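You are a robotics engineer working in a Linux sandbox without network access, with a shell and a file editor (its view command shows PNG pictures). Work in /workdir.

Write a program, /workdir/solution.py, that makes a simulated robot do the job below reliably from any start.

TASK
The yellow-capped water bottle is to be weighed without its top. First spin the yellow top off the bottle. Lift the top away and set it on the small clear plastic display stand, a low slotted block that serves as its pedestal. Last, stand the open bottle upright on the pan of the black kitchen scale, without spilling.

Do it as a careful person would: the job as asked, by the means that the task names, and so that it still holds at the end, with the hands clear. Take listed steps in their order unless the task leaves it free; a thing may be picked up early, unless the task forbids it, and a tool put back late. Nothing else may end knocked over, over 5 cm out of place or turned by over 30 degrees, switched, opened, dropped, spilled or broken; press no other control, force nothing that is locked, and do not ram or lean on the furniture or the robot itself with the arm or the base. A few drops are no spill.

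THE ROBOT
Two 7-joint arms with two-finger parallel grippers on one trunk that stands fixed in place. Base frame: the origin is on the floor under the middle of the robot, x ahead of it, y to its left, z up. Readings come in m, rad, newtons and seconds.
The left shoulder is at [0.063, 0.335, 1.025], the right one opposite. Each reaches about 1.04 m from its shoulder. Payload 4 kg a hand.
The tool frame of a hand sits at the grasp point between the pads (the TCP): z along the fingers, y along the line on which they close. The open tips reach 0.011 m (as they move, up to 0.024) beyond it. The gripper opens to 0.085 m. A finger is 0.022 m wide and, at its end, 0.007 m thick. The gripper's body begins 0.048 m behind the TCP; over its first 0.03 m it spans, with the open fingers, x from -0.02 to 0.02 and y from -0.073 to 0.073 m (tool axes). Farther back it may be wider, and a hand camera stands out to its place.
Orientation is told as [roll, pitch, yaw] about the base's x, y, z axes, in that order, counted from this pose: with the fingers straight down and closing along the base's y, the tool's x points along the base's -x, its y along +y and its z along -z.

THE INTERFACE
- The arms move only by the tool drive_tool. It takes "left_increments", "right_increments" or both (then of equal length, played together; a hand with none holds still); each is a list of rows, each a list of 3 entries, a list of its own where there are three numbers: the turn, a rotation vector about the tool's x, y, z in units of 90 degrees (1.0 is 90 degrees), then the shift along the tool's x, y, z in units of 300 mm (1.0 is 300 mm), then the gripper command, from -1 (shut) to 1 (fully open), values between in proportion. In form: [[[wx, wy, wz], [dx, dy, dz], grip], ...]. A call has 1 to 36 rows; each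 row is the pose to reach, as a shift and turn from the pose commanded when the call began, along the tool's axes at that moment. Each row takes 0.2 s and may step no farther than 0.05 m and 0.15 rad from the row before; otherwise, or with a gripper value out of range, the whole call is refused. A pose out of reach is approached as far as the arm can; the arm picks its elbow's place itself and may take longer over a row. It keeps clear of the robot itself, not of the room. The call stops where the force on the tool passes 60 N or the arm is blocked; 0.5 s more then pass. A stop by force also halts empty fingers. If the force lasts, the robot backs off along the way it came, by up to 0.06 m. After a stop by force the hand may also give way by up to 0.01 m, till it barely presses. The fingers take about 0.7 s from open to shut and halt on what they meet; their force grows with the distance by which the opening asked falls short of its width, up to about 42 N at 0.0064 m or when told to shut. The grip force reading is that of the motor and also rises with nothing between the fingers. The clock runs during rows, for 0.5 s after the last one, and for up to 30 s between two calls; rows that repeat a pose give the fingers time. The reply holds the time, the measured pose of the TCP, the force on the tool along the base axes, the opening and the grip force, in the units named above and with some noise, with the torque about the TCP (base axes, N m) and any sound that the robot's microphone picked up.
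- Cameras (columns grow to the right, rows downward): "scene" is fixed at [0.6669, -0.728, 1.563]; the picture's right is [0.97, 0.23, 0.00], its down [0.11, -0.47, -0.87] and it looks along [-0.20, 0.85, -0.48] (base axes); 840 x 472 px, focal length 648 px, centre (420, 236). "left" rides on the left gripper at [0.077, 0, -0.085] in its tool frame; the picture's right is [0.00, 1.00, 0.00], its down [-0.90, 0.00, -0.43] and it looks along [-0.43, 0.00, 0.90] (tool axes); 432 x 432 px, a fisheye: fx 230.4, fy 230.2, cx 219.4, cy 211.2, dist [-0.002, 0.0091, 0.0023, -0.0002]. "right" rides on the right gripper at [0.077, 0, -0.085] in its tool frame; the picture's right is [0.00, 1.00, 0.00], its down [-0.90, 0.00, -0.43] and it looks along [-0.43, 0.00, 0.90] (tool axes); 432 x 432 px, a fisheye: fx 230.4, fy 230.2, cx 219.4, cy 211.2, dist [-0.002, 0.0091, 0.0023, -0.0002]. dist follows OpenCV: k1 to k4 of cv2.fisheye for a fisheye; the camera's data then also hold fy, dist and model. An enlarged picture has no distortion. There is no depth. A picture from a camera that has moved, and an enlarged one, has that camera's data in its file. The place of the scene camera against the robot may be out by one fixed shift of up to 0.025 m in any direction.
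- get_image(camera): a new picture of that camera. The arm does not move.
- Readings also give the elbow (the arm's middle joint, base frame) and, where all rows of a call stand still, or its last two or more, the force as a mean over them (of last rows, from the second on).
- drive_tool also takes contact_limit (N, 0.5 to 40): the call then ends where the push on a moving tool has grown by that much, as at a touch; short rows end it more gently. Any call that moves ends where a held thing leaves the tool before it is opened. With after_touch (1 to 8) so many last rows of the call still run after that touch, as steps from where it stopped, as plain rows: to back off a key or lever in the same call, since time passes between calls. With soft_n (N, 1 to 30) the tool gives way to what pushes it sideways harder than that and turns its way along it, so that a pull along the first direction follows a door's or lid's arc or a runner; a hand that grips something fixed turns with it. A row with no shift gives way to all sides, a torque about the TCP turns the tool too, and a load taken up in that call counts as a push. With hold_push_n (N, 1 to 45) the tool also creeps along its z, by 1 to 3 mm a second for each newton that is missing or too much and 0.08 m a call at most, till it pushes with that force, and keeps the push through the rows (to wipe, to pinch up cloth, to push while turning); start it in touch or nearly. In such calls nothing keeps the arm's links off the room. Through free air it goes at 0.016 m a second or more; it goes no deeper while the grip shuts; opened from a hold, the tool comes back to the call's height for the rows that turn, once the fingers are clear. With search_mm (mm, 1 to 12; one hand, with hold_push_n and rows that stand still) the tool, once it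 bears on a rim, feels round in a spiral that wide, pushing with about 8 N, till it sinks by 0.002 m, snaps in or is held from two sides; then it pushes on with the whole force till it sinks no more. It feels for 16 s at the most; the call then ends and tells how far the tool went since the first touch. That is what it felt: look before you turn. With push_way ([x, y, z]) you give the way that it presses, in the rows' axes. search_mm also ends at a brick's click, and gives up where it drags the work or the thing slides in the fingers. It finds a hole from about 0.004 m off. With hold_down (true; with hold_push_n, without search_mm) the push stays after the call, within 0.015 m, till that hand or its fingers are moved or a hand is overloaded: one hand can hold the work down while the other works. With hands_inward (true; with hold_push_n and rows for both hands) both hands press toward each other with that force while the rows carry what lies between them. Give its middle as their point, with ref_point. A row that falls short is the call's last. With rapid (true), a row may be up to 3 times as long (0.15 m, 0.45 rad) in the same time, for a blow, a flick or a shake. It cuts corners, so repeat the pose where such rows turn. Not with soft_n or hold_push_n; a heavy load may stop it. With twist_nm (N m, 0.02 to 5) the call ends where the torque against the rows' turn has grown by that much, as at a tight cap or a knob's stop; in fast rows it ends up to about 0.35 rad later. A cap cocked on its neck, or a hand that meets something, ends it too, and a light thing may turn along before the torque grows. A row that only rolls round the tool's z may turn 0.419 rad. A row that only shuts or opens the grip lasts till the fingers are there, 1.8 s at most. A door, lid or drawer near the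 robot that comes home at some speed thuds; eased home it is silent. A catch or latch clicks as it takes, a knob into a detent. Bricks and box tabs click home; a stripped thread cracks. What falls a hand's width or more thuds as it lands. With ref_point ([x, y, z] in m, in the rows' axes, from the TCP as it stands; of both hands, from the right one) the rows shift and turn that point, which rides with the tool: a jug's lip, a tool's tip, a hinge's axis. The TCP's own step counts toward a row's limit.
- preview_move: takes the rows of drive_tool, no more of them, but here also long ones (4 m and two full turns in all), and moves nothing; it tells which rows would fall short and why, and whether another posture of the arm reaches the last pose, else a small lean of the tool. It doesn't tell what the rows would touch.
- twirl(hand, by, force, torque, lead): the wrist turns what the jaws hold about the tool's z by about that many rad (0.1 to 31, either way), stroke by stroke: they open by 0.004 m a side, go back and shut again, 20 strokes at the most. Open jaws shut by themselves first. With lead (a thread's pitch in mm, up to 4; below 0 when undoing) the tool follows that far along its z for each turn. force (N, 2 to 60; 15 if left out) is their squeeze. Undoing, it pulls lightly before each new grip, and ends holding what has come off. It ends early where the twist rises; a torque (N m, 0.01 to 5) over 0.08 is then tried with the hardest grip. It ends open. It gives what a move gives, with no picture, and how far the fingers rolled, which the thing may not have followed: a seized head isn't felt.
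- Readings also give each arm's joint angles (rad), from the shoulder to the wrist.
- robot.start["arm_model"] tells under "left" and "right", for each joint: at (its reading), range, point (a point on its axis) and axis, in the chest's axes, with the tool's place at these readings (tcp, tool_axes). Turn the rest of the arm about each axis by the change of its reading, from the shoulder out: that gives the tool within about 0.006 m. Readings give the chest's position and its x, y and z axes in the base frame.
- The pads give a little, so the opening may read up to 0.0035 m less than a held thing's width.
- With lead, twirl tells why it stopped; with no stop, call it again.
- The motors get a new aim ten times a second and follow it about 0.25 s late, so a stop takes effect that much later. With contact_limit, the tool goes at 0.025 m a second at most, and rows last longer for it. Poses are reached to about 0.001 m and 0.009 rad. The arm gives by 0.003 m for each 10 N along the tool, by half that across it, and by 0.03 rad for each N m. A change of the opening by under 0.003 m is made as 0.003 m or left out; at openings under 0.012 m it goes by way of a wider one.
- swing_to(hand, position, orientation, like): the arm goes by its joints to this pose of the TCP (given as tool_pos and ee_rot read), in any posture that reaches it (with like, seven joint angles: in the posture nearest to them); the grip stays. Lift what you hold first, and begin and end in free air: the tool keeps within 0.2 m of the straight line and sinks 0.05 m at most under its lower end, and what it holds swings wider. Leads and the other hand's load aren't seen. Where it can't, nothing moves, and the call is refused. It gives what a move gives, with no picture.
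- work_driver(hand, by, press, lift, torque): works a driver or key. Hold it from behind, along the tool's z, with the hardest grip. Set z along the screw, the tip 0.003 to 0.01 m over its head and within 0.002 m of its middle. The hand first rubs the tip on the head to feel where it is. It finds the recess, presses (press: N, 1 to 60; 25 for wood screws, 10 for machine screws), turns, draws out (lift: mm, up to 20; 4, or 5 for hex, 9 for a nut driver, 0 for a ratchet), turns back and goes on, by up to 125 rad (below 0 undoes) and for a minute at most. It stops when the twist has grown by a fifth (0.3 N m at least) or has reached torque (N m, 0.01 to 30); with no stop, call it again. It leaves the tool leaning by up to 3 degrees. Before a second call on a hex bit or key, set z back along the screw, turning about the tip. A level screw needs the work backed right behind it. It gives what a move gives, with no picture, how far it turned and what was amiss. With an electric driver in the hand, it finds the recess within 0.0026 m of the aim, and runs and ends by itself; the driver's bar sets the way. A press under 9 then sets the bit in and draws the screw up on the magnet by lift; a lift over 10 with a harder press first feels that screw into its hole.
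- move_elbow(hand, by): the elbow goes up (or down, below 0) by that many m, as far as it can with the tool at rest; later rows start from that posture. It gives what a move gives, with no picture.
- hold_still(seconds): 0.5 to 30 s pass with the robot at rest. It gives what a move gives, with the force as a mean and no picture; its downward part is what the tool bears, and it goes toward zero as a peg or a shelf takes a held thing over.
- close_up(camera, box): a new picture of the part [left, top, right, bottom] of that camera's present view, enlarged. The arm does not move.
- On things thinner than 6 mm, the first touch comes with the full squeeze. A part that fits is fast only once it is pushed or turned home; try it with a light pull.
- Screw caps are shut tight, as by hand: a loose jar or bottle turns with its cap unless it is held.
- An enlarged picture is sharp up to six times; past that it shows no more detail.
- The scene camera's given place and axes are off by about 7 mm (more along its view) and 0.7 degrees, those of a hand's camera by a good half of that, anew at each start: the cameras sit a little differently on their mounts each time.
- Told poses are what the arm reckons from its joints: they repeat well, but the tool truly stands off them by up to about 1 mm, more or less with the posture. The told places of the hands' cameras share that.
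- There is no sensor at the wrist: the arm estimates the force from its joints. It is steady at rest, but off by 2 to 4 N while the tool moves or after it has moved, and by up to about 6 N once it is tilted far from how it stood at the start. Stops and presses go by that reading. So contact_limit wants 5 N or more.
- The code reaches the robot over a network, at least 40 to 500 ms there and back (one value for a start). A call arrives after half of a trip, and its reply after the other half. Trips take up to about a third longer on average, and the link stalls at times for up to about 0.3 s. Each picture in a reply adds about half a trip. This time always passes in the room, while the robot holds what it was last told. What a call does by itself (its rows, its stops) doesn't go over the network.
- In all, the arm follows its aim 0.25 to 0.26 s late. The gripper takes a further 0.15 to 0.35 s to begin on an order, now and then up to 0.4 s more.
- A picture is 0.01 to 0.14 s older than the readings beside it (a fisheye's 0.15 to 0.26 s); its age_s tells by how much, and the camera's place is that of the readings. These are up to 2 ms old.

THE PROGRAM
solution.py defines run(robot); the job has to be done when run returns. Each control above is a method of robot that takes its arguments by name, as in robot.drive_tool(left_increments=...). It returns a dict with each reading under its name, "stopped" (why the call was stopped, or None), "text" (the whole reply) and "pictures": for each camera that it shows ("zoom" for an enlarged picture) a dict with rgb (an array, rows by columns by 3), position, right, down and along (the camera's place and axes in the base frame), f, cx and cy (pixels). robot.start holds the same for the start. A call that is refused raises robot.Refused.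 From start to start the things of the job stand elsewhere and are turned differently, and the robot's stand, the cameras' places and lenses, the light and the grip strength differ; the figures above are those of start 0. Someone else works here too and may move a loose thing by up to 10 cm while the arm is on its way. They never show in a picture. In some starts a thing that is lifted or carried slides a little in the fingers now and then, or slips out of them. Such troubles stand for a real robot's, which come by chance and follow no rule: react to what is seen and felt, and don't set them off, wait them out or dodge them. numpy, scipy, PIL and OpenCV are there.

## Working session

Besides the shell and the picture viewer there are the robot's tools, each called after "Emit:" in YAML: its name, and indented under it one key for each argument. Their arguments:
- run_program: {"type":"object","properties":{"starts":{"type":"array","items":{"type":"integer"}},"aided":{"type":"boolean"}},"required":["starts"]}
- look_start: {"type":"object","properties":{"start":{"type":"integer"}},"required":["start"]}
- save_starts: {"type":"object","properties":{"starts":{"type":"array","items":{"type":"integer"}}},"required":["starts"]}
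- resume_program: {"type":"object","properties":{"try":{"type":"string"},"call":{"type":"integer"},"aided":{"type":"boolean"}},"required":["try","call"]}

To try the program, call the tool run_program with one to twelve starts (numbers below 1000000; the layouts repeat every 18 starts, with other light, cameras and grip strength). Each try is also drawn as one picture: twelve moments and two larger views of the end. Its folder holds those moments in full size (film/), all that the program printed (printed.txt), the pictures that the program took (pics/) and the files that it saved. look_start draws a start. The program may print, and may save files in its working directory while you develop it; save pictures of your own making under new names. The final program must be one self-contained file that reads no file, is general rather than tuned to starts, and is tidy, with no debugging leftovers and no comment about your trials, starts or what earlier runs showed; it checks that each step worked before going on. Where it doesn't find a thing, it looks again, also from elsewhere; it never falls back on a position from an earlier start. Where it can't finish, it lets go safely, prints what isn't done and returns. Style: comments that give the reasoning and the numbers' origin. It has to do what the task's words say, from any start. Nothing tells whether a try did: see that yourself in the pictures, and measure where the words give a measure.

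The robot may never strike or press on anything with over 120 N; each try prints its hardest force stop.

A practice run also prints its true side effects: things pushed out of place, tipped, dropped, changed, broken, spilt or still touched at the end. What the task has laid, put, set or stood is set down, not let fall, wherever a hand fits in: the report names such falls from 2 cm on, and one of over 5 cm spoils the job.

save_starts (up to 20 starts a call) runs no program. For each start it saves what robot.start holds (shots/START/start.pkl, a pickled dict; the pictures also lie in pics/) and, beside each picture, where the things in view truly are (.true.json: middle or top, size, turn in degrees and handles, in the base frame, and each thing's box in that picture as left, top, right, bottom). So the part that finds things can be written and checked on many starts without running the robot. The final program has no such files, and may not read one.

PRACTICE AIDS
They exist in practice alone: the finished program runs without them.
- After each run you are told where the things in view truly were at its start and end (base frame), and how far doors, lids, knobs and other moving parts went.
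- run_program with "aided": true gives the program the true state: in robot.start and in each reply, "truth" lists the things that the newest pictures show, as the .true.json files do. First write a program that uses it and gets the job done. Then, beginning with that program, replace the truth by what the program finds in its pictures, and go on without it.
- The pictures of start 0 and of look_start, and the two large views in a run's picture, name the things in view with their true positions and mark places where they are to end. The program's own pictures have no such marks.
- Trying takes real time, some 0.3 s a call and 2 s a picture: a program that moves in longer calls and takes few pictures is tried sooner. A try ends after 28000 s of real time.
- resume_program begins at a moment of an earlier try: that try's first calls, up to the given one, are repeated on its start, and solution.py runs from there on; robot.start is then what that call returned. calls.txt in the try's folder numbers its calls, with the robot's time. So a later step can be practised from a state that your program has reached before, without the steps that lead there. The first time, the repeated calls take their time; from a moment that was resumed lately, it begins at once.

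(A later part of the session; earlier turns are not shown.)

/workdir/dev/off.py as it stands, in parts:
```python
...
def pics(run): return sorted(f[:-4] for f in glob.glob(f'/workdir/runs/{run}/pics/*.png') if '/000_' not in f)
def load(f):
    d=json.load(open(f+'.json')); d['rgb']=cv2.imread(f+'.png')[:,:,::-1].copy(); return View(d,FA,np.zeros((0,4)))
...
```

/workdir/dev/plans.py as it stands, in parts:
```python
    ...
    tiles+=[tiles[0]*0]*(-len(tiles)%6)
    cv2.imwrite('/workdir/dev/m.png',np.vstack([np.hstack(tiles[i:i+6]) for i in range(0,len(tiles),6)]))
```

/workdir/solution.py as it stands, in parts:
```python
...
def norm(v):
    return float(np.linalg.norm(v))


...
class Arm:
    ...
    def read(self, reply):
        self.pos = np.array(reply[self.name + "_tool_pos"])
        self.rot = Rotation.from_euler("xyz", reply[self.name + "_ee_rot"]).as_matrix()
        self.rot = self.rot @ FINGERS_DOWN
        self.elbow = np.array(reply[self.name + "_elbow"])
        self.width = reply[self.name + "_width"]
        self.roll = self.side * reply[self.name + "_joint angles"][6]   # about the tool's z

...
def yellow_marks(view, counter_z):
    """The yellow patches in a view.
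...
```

Emit:
run_program:
  starts: [318,319,320,321,322,323,324,325,326]

```text
start 318: the program ran to its end; ended at 186 s after 99 calls; force stops 0; side effects: none; picture: runs/031_start318/film.png
truly, at the start (base frame, m): water bottle middle [0.503, -0.131, 1.016], turned 126.0 degrees; lid middle [0.503, -0.131, 1.12], turned 126.0 degrees; slotted display stand middle [0.656, -0.053, 0.917], turned -2.0 degrees; kitchen scale pan top [0.735, 0.13, 0.928], turned -90.0 degrees; ink pad middle [0.558, -0.28, 0.918], turned -90.0 degrees; kitchen scale tare button middle [0.631, 0.075, 0.929], slid to -0.0 (shut 0.0, open 0.002); index card middle [0.52, 0.32, 0.911], turned 180.0 degrees
truly, at the end (base frame, m): water bottle middle [0.731, 0.132, 1.034], turned 156.0 degrees; lid middle [0.658, -0.055, 0.93], turned 4.0 degrees; slotted display stand middle [0.656, -0.053, 0.917], turned -2.0 degrees; kitchen scale pan top [0.735, 0.13, 0.928], turned -90.0 degrees; kitchen scale tare button middle [0.631, 0.075, 0.929], slid to -0.0 (shut 0.0, open 0.002); kitchen scale middle [0.717, 0.13, 0.919], turned -90.0 degrees; index card middle [0.52, 0.32, 0.911], turned 180.0 degrees; microfibre cloth middle [0.529, -0.602, 0.913], its own corners [[0.4, -0.461, 0.913], [0.387, -0.721, 0.913], [0.65, -0.737, 0.913], [0.663, -0.477, 0.913]], 100% lying open; ink pad middle [0.558, -0.28, 0.918], turned -90.0 degrees; pen pot middle [0.878, -0.09, 0.959], turned -90.0 degrees
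truly, parts that move: kitchen scale tare button slides from 0 (shut) to 2 (open) mm: -0 at the start, -0 to -0 on the way, -0 at the end; socket switch turns from -7 (shut) to 7 (open) degrees: -7 at the start, -7 to -7 on the way, -7 at the end; second socket switch turns from -7 (shut) to 7 (open) degrees: 7 at the start, 7 to 7 on the way, 7 at the end

start 319: the program ran to its end; ended at 198 s after 105 calls; force stops 0; side effects: none; picture: runs/031_start319/film.png
truly, at the start (base frame, m): water bottle middle [0.575, -0.103, 1.016], turned 124.0 degrees; lid middle [0.575, -0.103, 1.12], turned 124.0 degrees; slotted display stand middle [0.594, -0.016, 0.917], turned 174.0 degrees; kitchen scale pan top [0.896, 0.139, 0.928], turned -90.0 degrees; index card middle [0.57, 0.27, 0.911], turned 180.0 degrees; ink pad middle [0.608, -0.33, 0.918], turned -90.0 degrees
truly, at the end (base frame, m): water bottle middle [0.89, 0.138, 1.034], turned 151.0 degrees; lid middle [0.596, -0.018, 0.93], turned 2.0 degrees; slotted display stand middle [0.594, -0.016, 0.917], turned 174.0 degrees; kitchen scale pan top [0.896, 0.139, 0.928], turned -90.0 degrees; kitchen scale tare button middle [0.792, 0.084, 0.929], slid to -0.0 (shut 0.0, open 0.002); kitchen scale middle [0.878, 0.139, 0.919], turned -90.0 degrees; index card middle [0.57, 0.27, 0.911], turned 180.0 degrees; ink pad middle [0.608, -0.33, 0.918], turned -90.0 degrees; pen pot middle [0.928, -0.14, 0.959], turned -90.0 degrees; microfibre cloth middle [0.579, -0.652, 0.913], its own corners [[0.45, -0.511, 0.913], [0.437, -0.771, 0.913], [0.7, -0.787, 0.913], [0.713, -0.527, 0.913]], 100% lying open
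truly, parts that move: kitchen scale tare button slides from 0 (shut) to 2 (open) mm: -0 at the start, -0 to -0 on the way, -0 at the end; socket switch turns from -7 (shut) to 7 (open) degrees: -7 at the start, -7 to -7 on the way, -7 at the end; second socket switch turns from -7 (shut) to 7 (open) degrees: 7 at the start, 7 to 7 on the way, 7 at the end

start 320: the program ran to its end; ended at 162 s after 95 calls; force stops 0; side effects: none; picture: runs/031_start320/film.png
truly, at the start (base frame, m): water bottle middle [0.68, -0.089, 1.016], turned -154.0 degrees; lid middle [0.68, -0.089, 1.12], turned -154.0 degrees; slotted display stand middle [0.519, 0.12, 0.917], turned -138.0 degrees; kitchen scale pan top [0.846, 0.14, 0.928], turned -90.0 degrees; ink pad middle [0.558, -0.23, 0.918], turned -90.0 degrees; index card middle [0.52, 0.37, 0.911], turned 180.0 degrees
truly, at the end (base frame, m): water bottle middle [0.842, 0.14, 1.034], turned -133.0 degrees; lid middle [0.519, 0.119, 0.93], turned -91.0 degrees; slotted display stand middle [0.519, 0.12, 0.917], turned -138.0 degrees; kitchen scale pan top [0.846, 0.14, 0.928], turned -90.0 degrees; kitchen scale tare button middle [0.742, 0.085, 0.929], slid to -0.0 (shut 0.0, open 0.002); kitchen scale middle [0.828, 0.14, 0.919], turned -90.0 degrees; pen pot middle [0.878, -0.04, 0.959], turned -90.0 degrees; microfibre cloth middle [0.529, -0.552, 0.913], its own corners [[0.4, -0.411, 0.913], [0.387, -0.671, 0.913], [0.65, -0.687, 0.913], [0.663, -0.427, 0.913]], 100% lying open; index card middle [0.52, 0.37, 0.911], turned 180.0 degrees; socket switch middle [0.983, -0.166, 1.147], turned to -7.0 degrees (shut -7.0, open 7.0); ink pad middle [0.558, -0.23, 0.918], turned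 -90.0 degrees; second socket switch middle [0.983, -0.195, 1.147], turned to 7.0 degrees (shut -7.0, open 7.0)
truly, parts that move: kitchen scale tare button slides from 0 (shut) to 2 (open) mm: -0 at the start, -0 to -0 on the way, -0 at the end; socket switch turns from -7 (shut) to 7 (open) degrees: -7 at the start, -7 to -7 on the way, -7 at the end; second socket switch turns from -7 (shut) to 7 (open) degrees: 7 at the start, 7 to 7 on the way, 7 at the end

start 321: the program ran to its end; ended at 179 s after 95 calls; force stops 0; side effects: none; picture: runs/031_start321/film.png
truly, at the start (base frame, m): water bottle middle [0.825, -0.119, 1.016], turned 33.0 degrees; lid middle [0.825, -0.119, 1.12], turned 33.0 degrees; slotted display stand middle [0.68, -0.082, 0.917], turned -85.0 degrees; kitchen scale pan top [0.822, 0.08, 0.928], turned -90.0 degrees; index card middle [0.57, 0.27, 0.911], turned 180.0 degrees; ink pad middle [0.608, -0.33, 0.918], turned -90.0 degrees
truly, at the end (base frame, m): water bottle middle [0.818, 0.081, 1.034], turned 46.0 degrees; lid middle [0.679, -0.082, 0.93], turned -1.0 degrees; slotted display stand middle [0.68, -0.082, 0.917], turned -85.0 degrees; kitchen scale pan top [0.822, 0.08, 0.928], turned -90.0 degrees; kitchen scale tare button middle [0.718, 0.025, 0.929], slid to -0.0 (shut 0.0, open 0.002); kitchen scale middle [0.804, 0.08, 0.919], turned -90.0 degrees; index card middle [0.57, 0.27, 0.911], turned 180.0 degrees; top left service counter drawer middle [0.675, 0.071, 0.778], slid to 0.0 (shut 0.0, open 0.475); pen pot middle [0.928, -0.14, 0.959], turned -90.0 degrees; ink pad middle [0.608, -0.33, 0.918], turned -90.0 degrees; microfibre cloth middle [0.579, -0.652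, 0.913], its own corners [[0.45, -0.511, 0.913], [0.437, -0.771, 0.913], [0.7, -0.787, 0.913], [0.713, -0.527, 0.913]], 100% lying open
truly, parts that move: kitchen scale tare button slides from 0 (shut) to 2 (open) mm: -0 at the start, -0 to -0 on the way, -0 at the end; socket switch turns from -7 (shut) to 7 (open) degrees: -7 at the start, -7 to -7 on the way, -7 at the end; second socket switch turns from -7 (shut) to 7 (open) degrees: 7 at the start, 7 to 7 on the way, 7 at the end; top left service counter drawer slides from 0 (shut) to 475 (open) mm: 0 at the start, 0 to 0 on the way, 0 at the end

start 322: the program ran to its end; ended at 190 s after 87 calls; force stops 0; side effects: none; picture: runs/031_start322/film.png
truly, at the start (base frame, m): water bottle middle [0.499, -0.144, 1.016], turned 47.0 degrees; lid middle [0.499, -0.144, 1.12], turned 47.0 degrees; slotted display stand middle [0.656, -0.053, 0.917], turned 124.0 degrees; kitchen scale pan top [0.709, 0.13, 0.928], turned -90.0 degrees; kitchen scale tare button middle [0.605, 0.075, 0.929], slid to -0.0 (shut 0.0, open 0.002); ink pad middle [0.558, -0.28, 0.918], turned -90.0 degrees; index card middle [0.52, 0.32, 0.911], turned -180.0 degrees
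truly, at the end (base frame, m): water bottle middle [0.705, 0.129, 1.034], turned 77.0 degrees; lid middle [0.657, -0.055, 0.93], turned -122.0 degrees; slotted display stand middle [0.656, -0.053, 0.917], turned 124.0 degrees; kitchen scale pan top [0.709, 0.13, 0.928], turned -90.0 degrees; kitchen scale tare button middle [0.605, 0.075, 0.929], slid to -0.0 (shut 0.0, open 0.002); kitchen scale middle [0.691, 0.13, 0.919], turned -90.0 degrees; index card middle [0.52, 0.32, 0.911], turned -180.0 degrees; microfibre cloth middle [0.529, -0.602, 0.913], its own corners [[0.401, -0.461, 0.913], [0.388, -0.72, 0.913], [0.65, -0.737, 0.913], [0.663, -0.477, 0.913]], 100% lying open; ink pad middle [0.558, -0.28, 0.918], turned -90.0 degrees; pen pot middle [0.878, -0.09, 0.959], turned -90.0 degrees
truly, parts that move: kitchen scale tare button slides from 0 (shut) to 2 (open) mm: -0 at the start, -0 to -0 on the way, -0 at the end; socket switch turns from -7 (shut) to 7 (open) degrees: -7 at the start, -7 to -7 on the way, -7 at the end; second socket switch turns from -7 (shut) to 7 (open) degrees: 7 at the start, 7 to 7 on the way, 7 at the end

start 323: the program ran to its end; ended at 176 s after 87 calls; force stops 0; side effects: none; picture: runs/031_start323/film.png
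truly, at the start (base frame, m): water bottle middle [0.478, -0.089, 1.016], turned -91.0 degrees; lid middle [0.478, -0.089, 1.12], turned -91.0 degrees; slotted display stand middle [0.562, 0.244, 0.917], turned -81.0 degrees; kitchen scale pan top [0.747, 0.13, 0.928], turned -90.0 degrees; ink pad middle [0.608, -0.28, 0.918], turned -90.0 degrees; index card middle [0.57, 0.32, 0.911], turned 180.0 degrees
truly, at the end (base frame, m): water bottle middle [0.753, 0.136, 1.034], turned -122.0 degrees; lid middle [0.563, 0.241, 0.93], turned 124.0 degrees; slotted display stand middle [0.562, 0.244, 0.917], turned -81.0 degrees; kitchen scale pan top [0.747, 0.13, 0.928], turned -90.0 degrees; kitchen scale tare button middle [0.643, 0.075, 0.929], slid to -0.0 (shut 0.0, open 0.002); kitchen scale middle [0.729, 0.13, 0.919], turned -90.0 degrees; pen pot middle [0.928, -0.09, 0.959], turned -90.0 degrees; index card middle [0.57, 0.32, 0.911], turned 180.0 degrees; top left service counter drawer middle [0.675, 0.121, 0.778], slid to 0.0 (shut 0.0, open 0.475); rubber stamp middle [0.751, -0.26, 0.949], turned 180.0 degrees; ink pad middle [0.608, -0.28, 0.918], turned -90.0 degrees
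truly, parts that move: kitchen scale tare button slides from 0 (shut) to 2 (open) mm: -0 at the start, -0 to -0 on the way, -0 at the end; top left service counter drawer slides from 0 (shut) to 475 (open) mm: 0 at the start, 0 to 0 on the way, 0 at the end; second left service counter drawer slides from 0 (shut) to 475 (open) mm: 0 at the start, 0 to 0 on the way, 0 at the end; socket switch turns from -7 (shut) to 7 (open) degrees: -7 at the start, -7 to -7 on the way, -7 at the end; second socket switch turns from -7 (shut) to 7 (open) degrees: 7 at the start, 7 to 7 on the way, 7 at the end

start 324: the program ran to its end; ended at 215 s after 91 calls; force stops 0; side effects: none; picture: runs/031_start324/film.png
truly, at the start (base frame, m): water bottle middle [0.423, -0.115, 1.016], turned 149.0 degrees; lid middle [0.423, -0.115, 1.12], turned 149.0 degrees; slotted display stand middle [0.525, 0.177, 0.917], turned 140.0 degrees; kitchen scale pan top [0.846, 0.105, 0.928], turned -90.0 degrees; ink pad middle [0.558, -0.23, 0.918], turned -90.0 degrees; index card middle [0.52, 0.37, 0.911], turned 180.0 degrees
truly, at the end (base frame, m): water bottle middle [0.841, 0.108, 1.034], turned -157.0 degrees; lid middle [0.525, 0.177, 0.93], turned -32.0 degrees; slotted display stand middle [0.525, 0.177, 0.917], turned 140.0 degrees; kitchen scale pan top [0.846, 0.105, 0.928], turned -90.0 degrees; kitchen scale middle [0.828, 0.105, 0.919], turned -90.0 degrees; pen pot middle [0.878, -0.04, 0.959], turned -90.0 degrees; microfibre cloth middle [0.529, -0.552, 0.913], its own corners [[0.4, -0.411, 0.913], [0.387, -0.671, 0.913], [0.65, -0.687, 0.913], [0.663, -0.427, 0.913]], 100% lying open; socket switch middle [0.983, -0.166,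 1.147], turned to -7.0 degrees (shut -7.0, open 7.0); index card middle [0.52, 0.37, 0.911], turned 180.0 degrees; second socket switch middle [0.983, -0.195, 1.147], turned to 7.0 degrees (shut -7.0, open 7.0); ink pad middle [0.558, -0.23, 0.918], turned -90.0 degrees
truly, parts that move: kitchen scale tare button slides from 0 (shut) to 2 (open) mm: -0 at the start, -0 to -0 on the way, -0 at the end; socket switch turns from -7 (shut) to 7 (open) degrees: -7 at the start, -7 to -7 on the way, -7 at the end; second socket switch turns from -7 (shut) to 7 (open) degrees: 7 at the start, 7 to 7 on the way, 7 at the end

start 325: the program ran to its end; ended at 164 s after 95 calls; force stops 0; side effects: none; picture: runs/031_start325/film.png
truly, at the start (base frame, m): water bottle middle [0.711, -0.136, 1.016], turned 6.0 degrees; lid middle [0.711, -0.136, 1.12], turned 6.0 degrees; slotted display stand middle [0.441, 0.057, 0.917], turned 178.0 degrees; kitchen scale pan top [0.759, 0.13, 0.928], turned -90.0 degrees; ink pad middle [0.558, -0.28, 0.918], turned -90.0 degrees; index card middle [0.52, 0.32, 0.911], turned 180.0 degrees; kitchen scale tare button middle [0.655, 0.075, 0.929], slid to -0.0 (shut 0.0, open 0.002)
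truly, at the end (base frame, m): water bottle middle [0.754, 0.131, 1.034], turned 15.0 degrees; lid middle [0.442, 0.056, 0.93], turned 56.0 degrees; slotted display stand middle [0.441, 0.057, 0.917], turned 178.0 degrees; kitchen scale pan top [0.759, 0.13, 0.928], turned -90.0 degrees; kitchen scale middle [0.741, 0.13, 0.919], turned -90.0 degrees; kitchen scale tare button middle [0.655, 0.075, 0.929], slid to -0.0 (shut 0.0, open 0.002); index card middle [0.52, 0.32, 0.911], turned 180.0 degrees; microfibre cloth middle [0.529, -0.602, 0.913], its own corners [[0.4, -0.461, 0.913], [0.387, -0.721, 0.913], [0.65, -0.737, 0.913], [0.663, -0.477, 0.913]], 100% lying open; pen pot middle [0.878, -0.09, 0.959], turned -90.0 degrees; ink pad middle [0.558, -0.28, 0.918], turned -90.0 degrees
truly, parts that move: kitchen scale tare button slides from 0 (shut) to 2 (open) mm: -0 at the start, -0 to -0 on the way, -0 at the end; socket switch turns from -7 (shut) to 7 (open) degrees: -7 at the start, -7 to -7 on the way, -7 at the end; second socket switch turns from -7 (shut) to 7 (open) degrees: 7 at the start, 7 to 7 on the way, 7 at the end

start 326: the program ran to its end; ended at 210 s after 101 calls; force stops 0; side effects: none; picture: runs/031_start326/film.png
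truly, at the start (base frame, m): water bottle middle [0.425, -0.283, 1.016], turned -144.0 degrees; lid middle [0.425, -0.283, 1.12], turned -144.0 degrees; slotted display stand middle [0.436, -0.017, 0.917], turned -133.0 degrees; kitchen scale pan top [0.803, 0.13, 0.928], turned -90.0 degrees; ink pad middle [0.558, -0.28, 0.918], turned -90.0 degrees; kitchen scale tare button middle [0.699, 0.075, 0.929], slid to -0.0 (shut 0.0, open 0.002); index card middle [0.52, 0.32, 0.911], turned 180.0 degrees
truly, at the end (base frame, m): water bottle middle [0.797, 0.132, 1.034], turned -105.0 degrees; lid middle [0.439, -0.018, 0.93], turned 147.0 degrees; slotted display stand middle [0.436, -0.017, 0.917], turned -133.0 degrees; kitchen scale pan top [0.803, 0.13, 0.928], turned -90.0 degrees; kitchen scale tare button middle [0.699, 0.075, 0.929], slid to -0.0 (shut 0.0, open 0.002); kitchen scale middle [0.785, 0.13, 0.919], turned -90.0 degrees; index card middle [0.52, 0.32, 0.911], turned 180.0 degrees; pen pot middle [0.878, -0.09, 0.959], turned -90.0 degrees; microfibre cloth middle [0.529, -0.602, 0.913], its own corners [[0.4, -0.461, 0.913], [0.387, -0.721, 0.913], [0.65, -0.737, 0.913], [0.663, -0.477, 0.913]], 100% lying open; ink pad middle [0.558, -0.28, 0.918], turned -90.0 degrees
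truly, parts that move: kitchen scale tare button slides from 0 (shut) to 2 (open) mm: -0 at the start, -0 to -0 on the way, -0 at the end; socket switch turns from -7 (shut) to 7 (open) degrees: -7 at the start, -7 to -7 on the way, -7 at the end; second socket switch turns from -7 (shut) to 7 (open) degrees: 7 at the start, 7 to 7 on the way, 7 at the end
```

View /workdir/runs/030_start315/film.png

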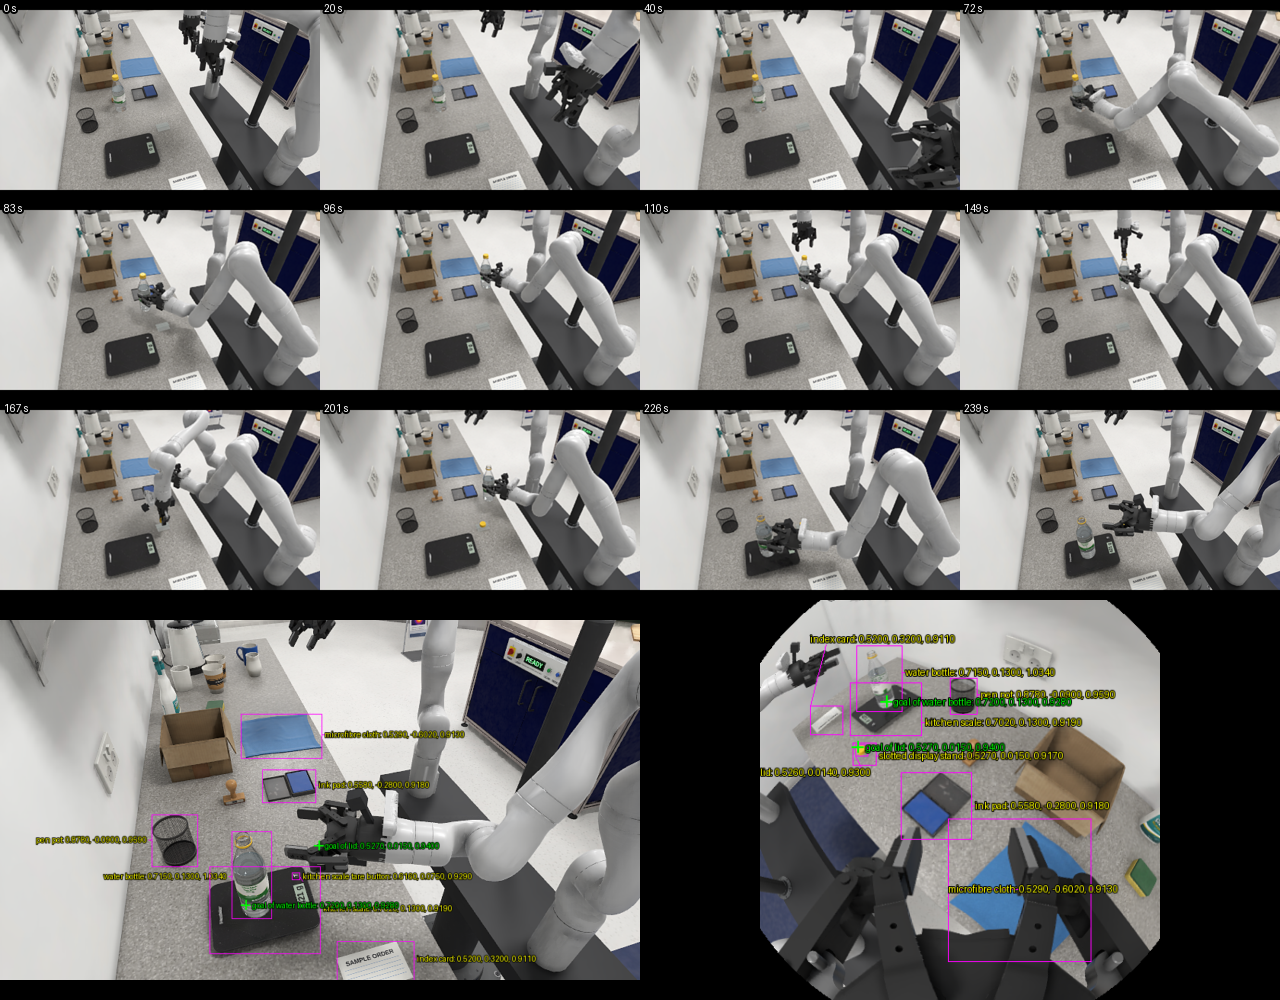

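```bash
cd /workdir && cp solution.py dev/final_031.py && cat > dev/slips.py <<'EOF'
"""From a clean try's pictures: slides of the held bottle, re-grips, and extra capper looks."""
import sys; sys.path.insert(0,'dev')
from off import *
C=Rotation.from_matrix(np.column_stack([[0,1,0],[-.90,0,-.43],[-.43,0,.90]])).as_matrix()
for d in sorted((d for p in sys.argv[1:] for d in glob.glob('/workdir/runs/'+p)),key=lambda x:int(x.split('start')[-1])):
    run=d.split('/')[-1]; prev=None; ev=[]; grips=0; low=0
    for f in pics(run)[8:]:
        v=load(f); rot=v.told_rot@C.T; pos=v.told_pos-rot@np.array([.077,0,-.085])
        if rot[2,2]<-.2: low+=1; continue
        ps=[rot.T@(v.pos+0.031/m.width*m.ray-pos) for m in yellow_marks(v,0.91)]
        ps=[p for p in ps if p[0]>.05 and abs(p[1])<.04 and p[2]<.12]
        if not ps or pos[2]>1.07: prev=None; continue
        p=ps[0]*1000
        if p[2]>50: grips+=1; prev=None; continue
        if prev is not None and pos[2]>1.022 and norm(p-prev)>3.5: ev.append('slid%s'%(p-prev).round().astype(int))
        prev=p
    calls=open(d+'/calls.txt').read()
    print(run,'in-front looks',grips,'capper looks',low,'swings',calls.count('swing_to'),'twirls',calls.count('twirl'),*ev, open(d+'/printed.txt').read().strip())
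EOF
OMP_NUM_THREADS=1 timeout 550 python3 dev/slips.py '030_*' '031_*'
```

```text
030_start309 in-front looks 3 capper looks 12 swings 11 twirls 1 
030_start310 in-front looks 3 capper looks 11 swings 13 twirls 1 
030_start311 in-front looks 3 capper looks 8 swings 9 twirls 1 
030_start312 in-front looks 3 capper looks 10 swings 12 twirls 1 
030_start313 in-front looks 3 capper looks 8 swings 9 twirls 1 slid[-6  0 -4] 
030_start314 in-front looks 3 capper looks 8 swings 9 twirls 1 
030_start315 in-front looks 3 capper looks 10 swings 9 twirls 1 
030_start316 in-front looks 3 capper looks 8 swings 9 twirls 1 
030_start317 in-front looks 3 capper looks 10 swings 12 twirls 1 
031_start318 in-front looks 4 capper looks 8 swings 9 twirls 1 slid[-13   0   0] 
031_start319 in-front looks 3 capper looks 8 swings 9 twirls 1 
031_start320 in-front looks 3 capper looks 8 swings 9 twirls 1 
031_start321 in-front looks 3 capper looks 8 swings 9 twirls 1 
031_start322 in-front looks 3 capper looks 8 swings 9 twirls 1 
031_start323 in-front looks 3 capper looks 8 swings 9 twirls 1 slid[-7  0 -4] slid[-9  0 -4] 
031_start324 in-front looks 3 capper looks 8 swings 9 twirls 1 
031_start325 in-front looks 3 capper looks 8 swings 9 twirls 1 
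031_start326 in-front looks 4 capper looks 9 swings 9 twirls 1 slid[-15   0  -1] 
```

```bash
cd /workdir && cat > dev/t23.py <<'EOF'
import sys; sys.path.insert(0,'dev')
from off import *
C=Rotation.from_matrix(np.column_stack([[0,1,0],[-.90,0,-.43],[-.43,0,.90]])).as_matrix()
rows=[]
for run in sys.argv[1:]:
    row=[]
    for f in pics(run)[8:]:
        v=load(f); rot=v.told_rot@C.T
        if rot[2,2]<-.2:
            im=cv2.resize(cv2.imread(f+'.png'),(200,200),interpolation=cv2.INTER_AREA); cv2.putText(im,run[-3:]+' '+f.split('/')[-1][:3],(40,16),0,.55,(0,0,255),2); row.append(im)
    row=row[2:10]; row+=[row[0]*0]*(8-len(row)); rows.append(np.hstack(row))
cv2.imwrite('dev/m.png',np.vstack(rows))
EOF
python3 dev/t23.py 030_start309 030_start310 030_start312 030_start315 030_start317
```

```text
(no output)
```

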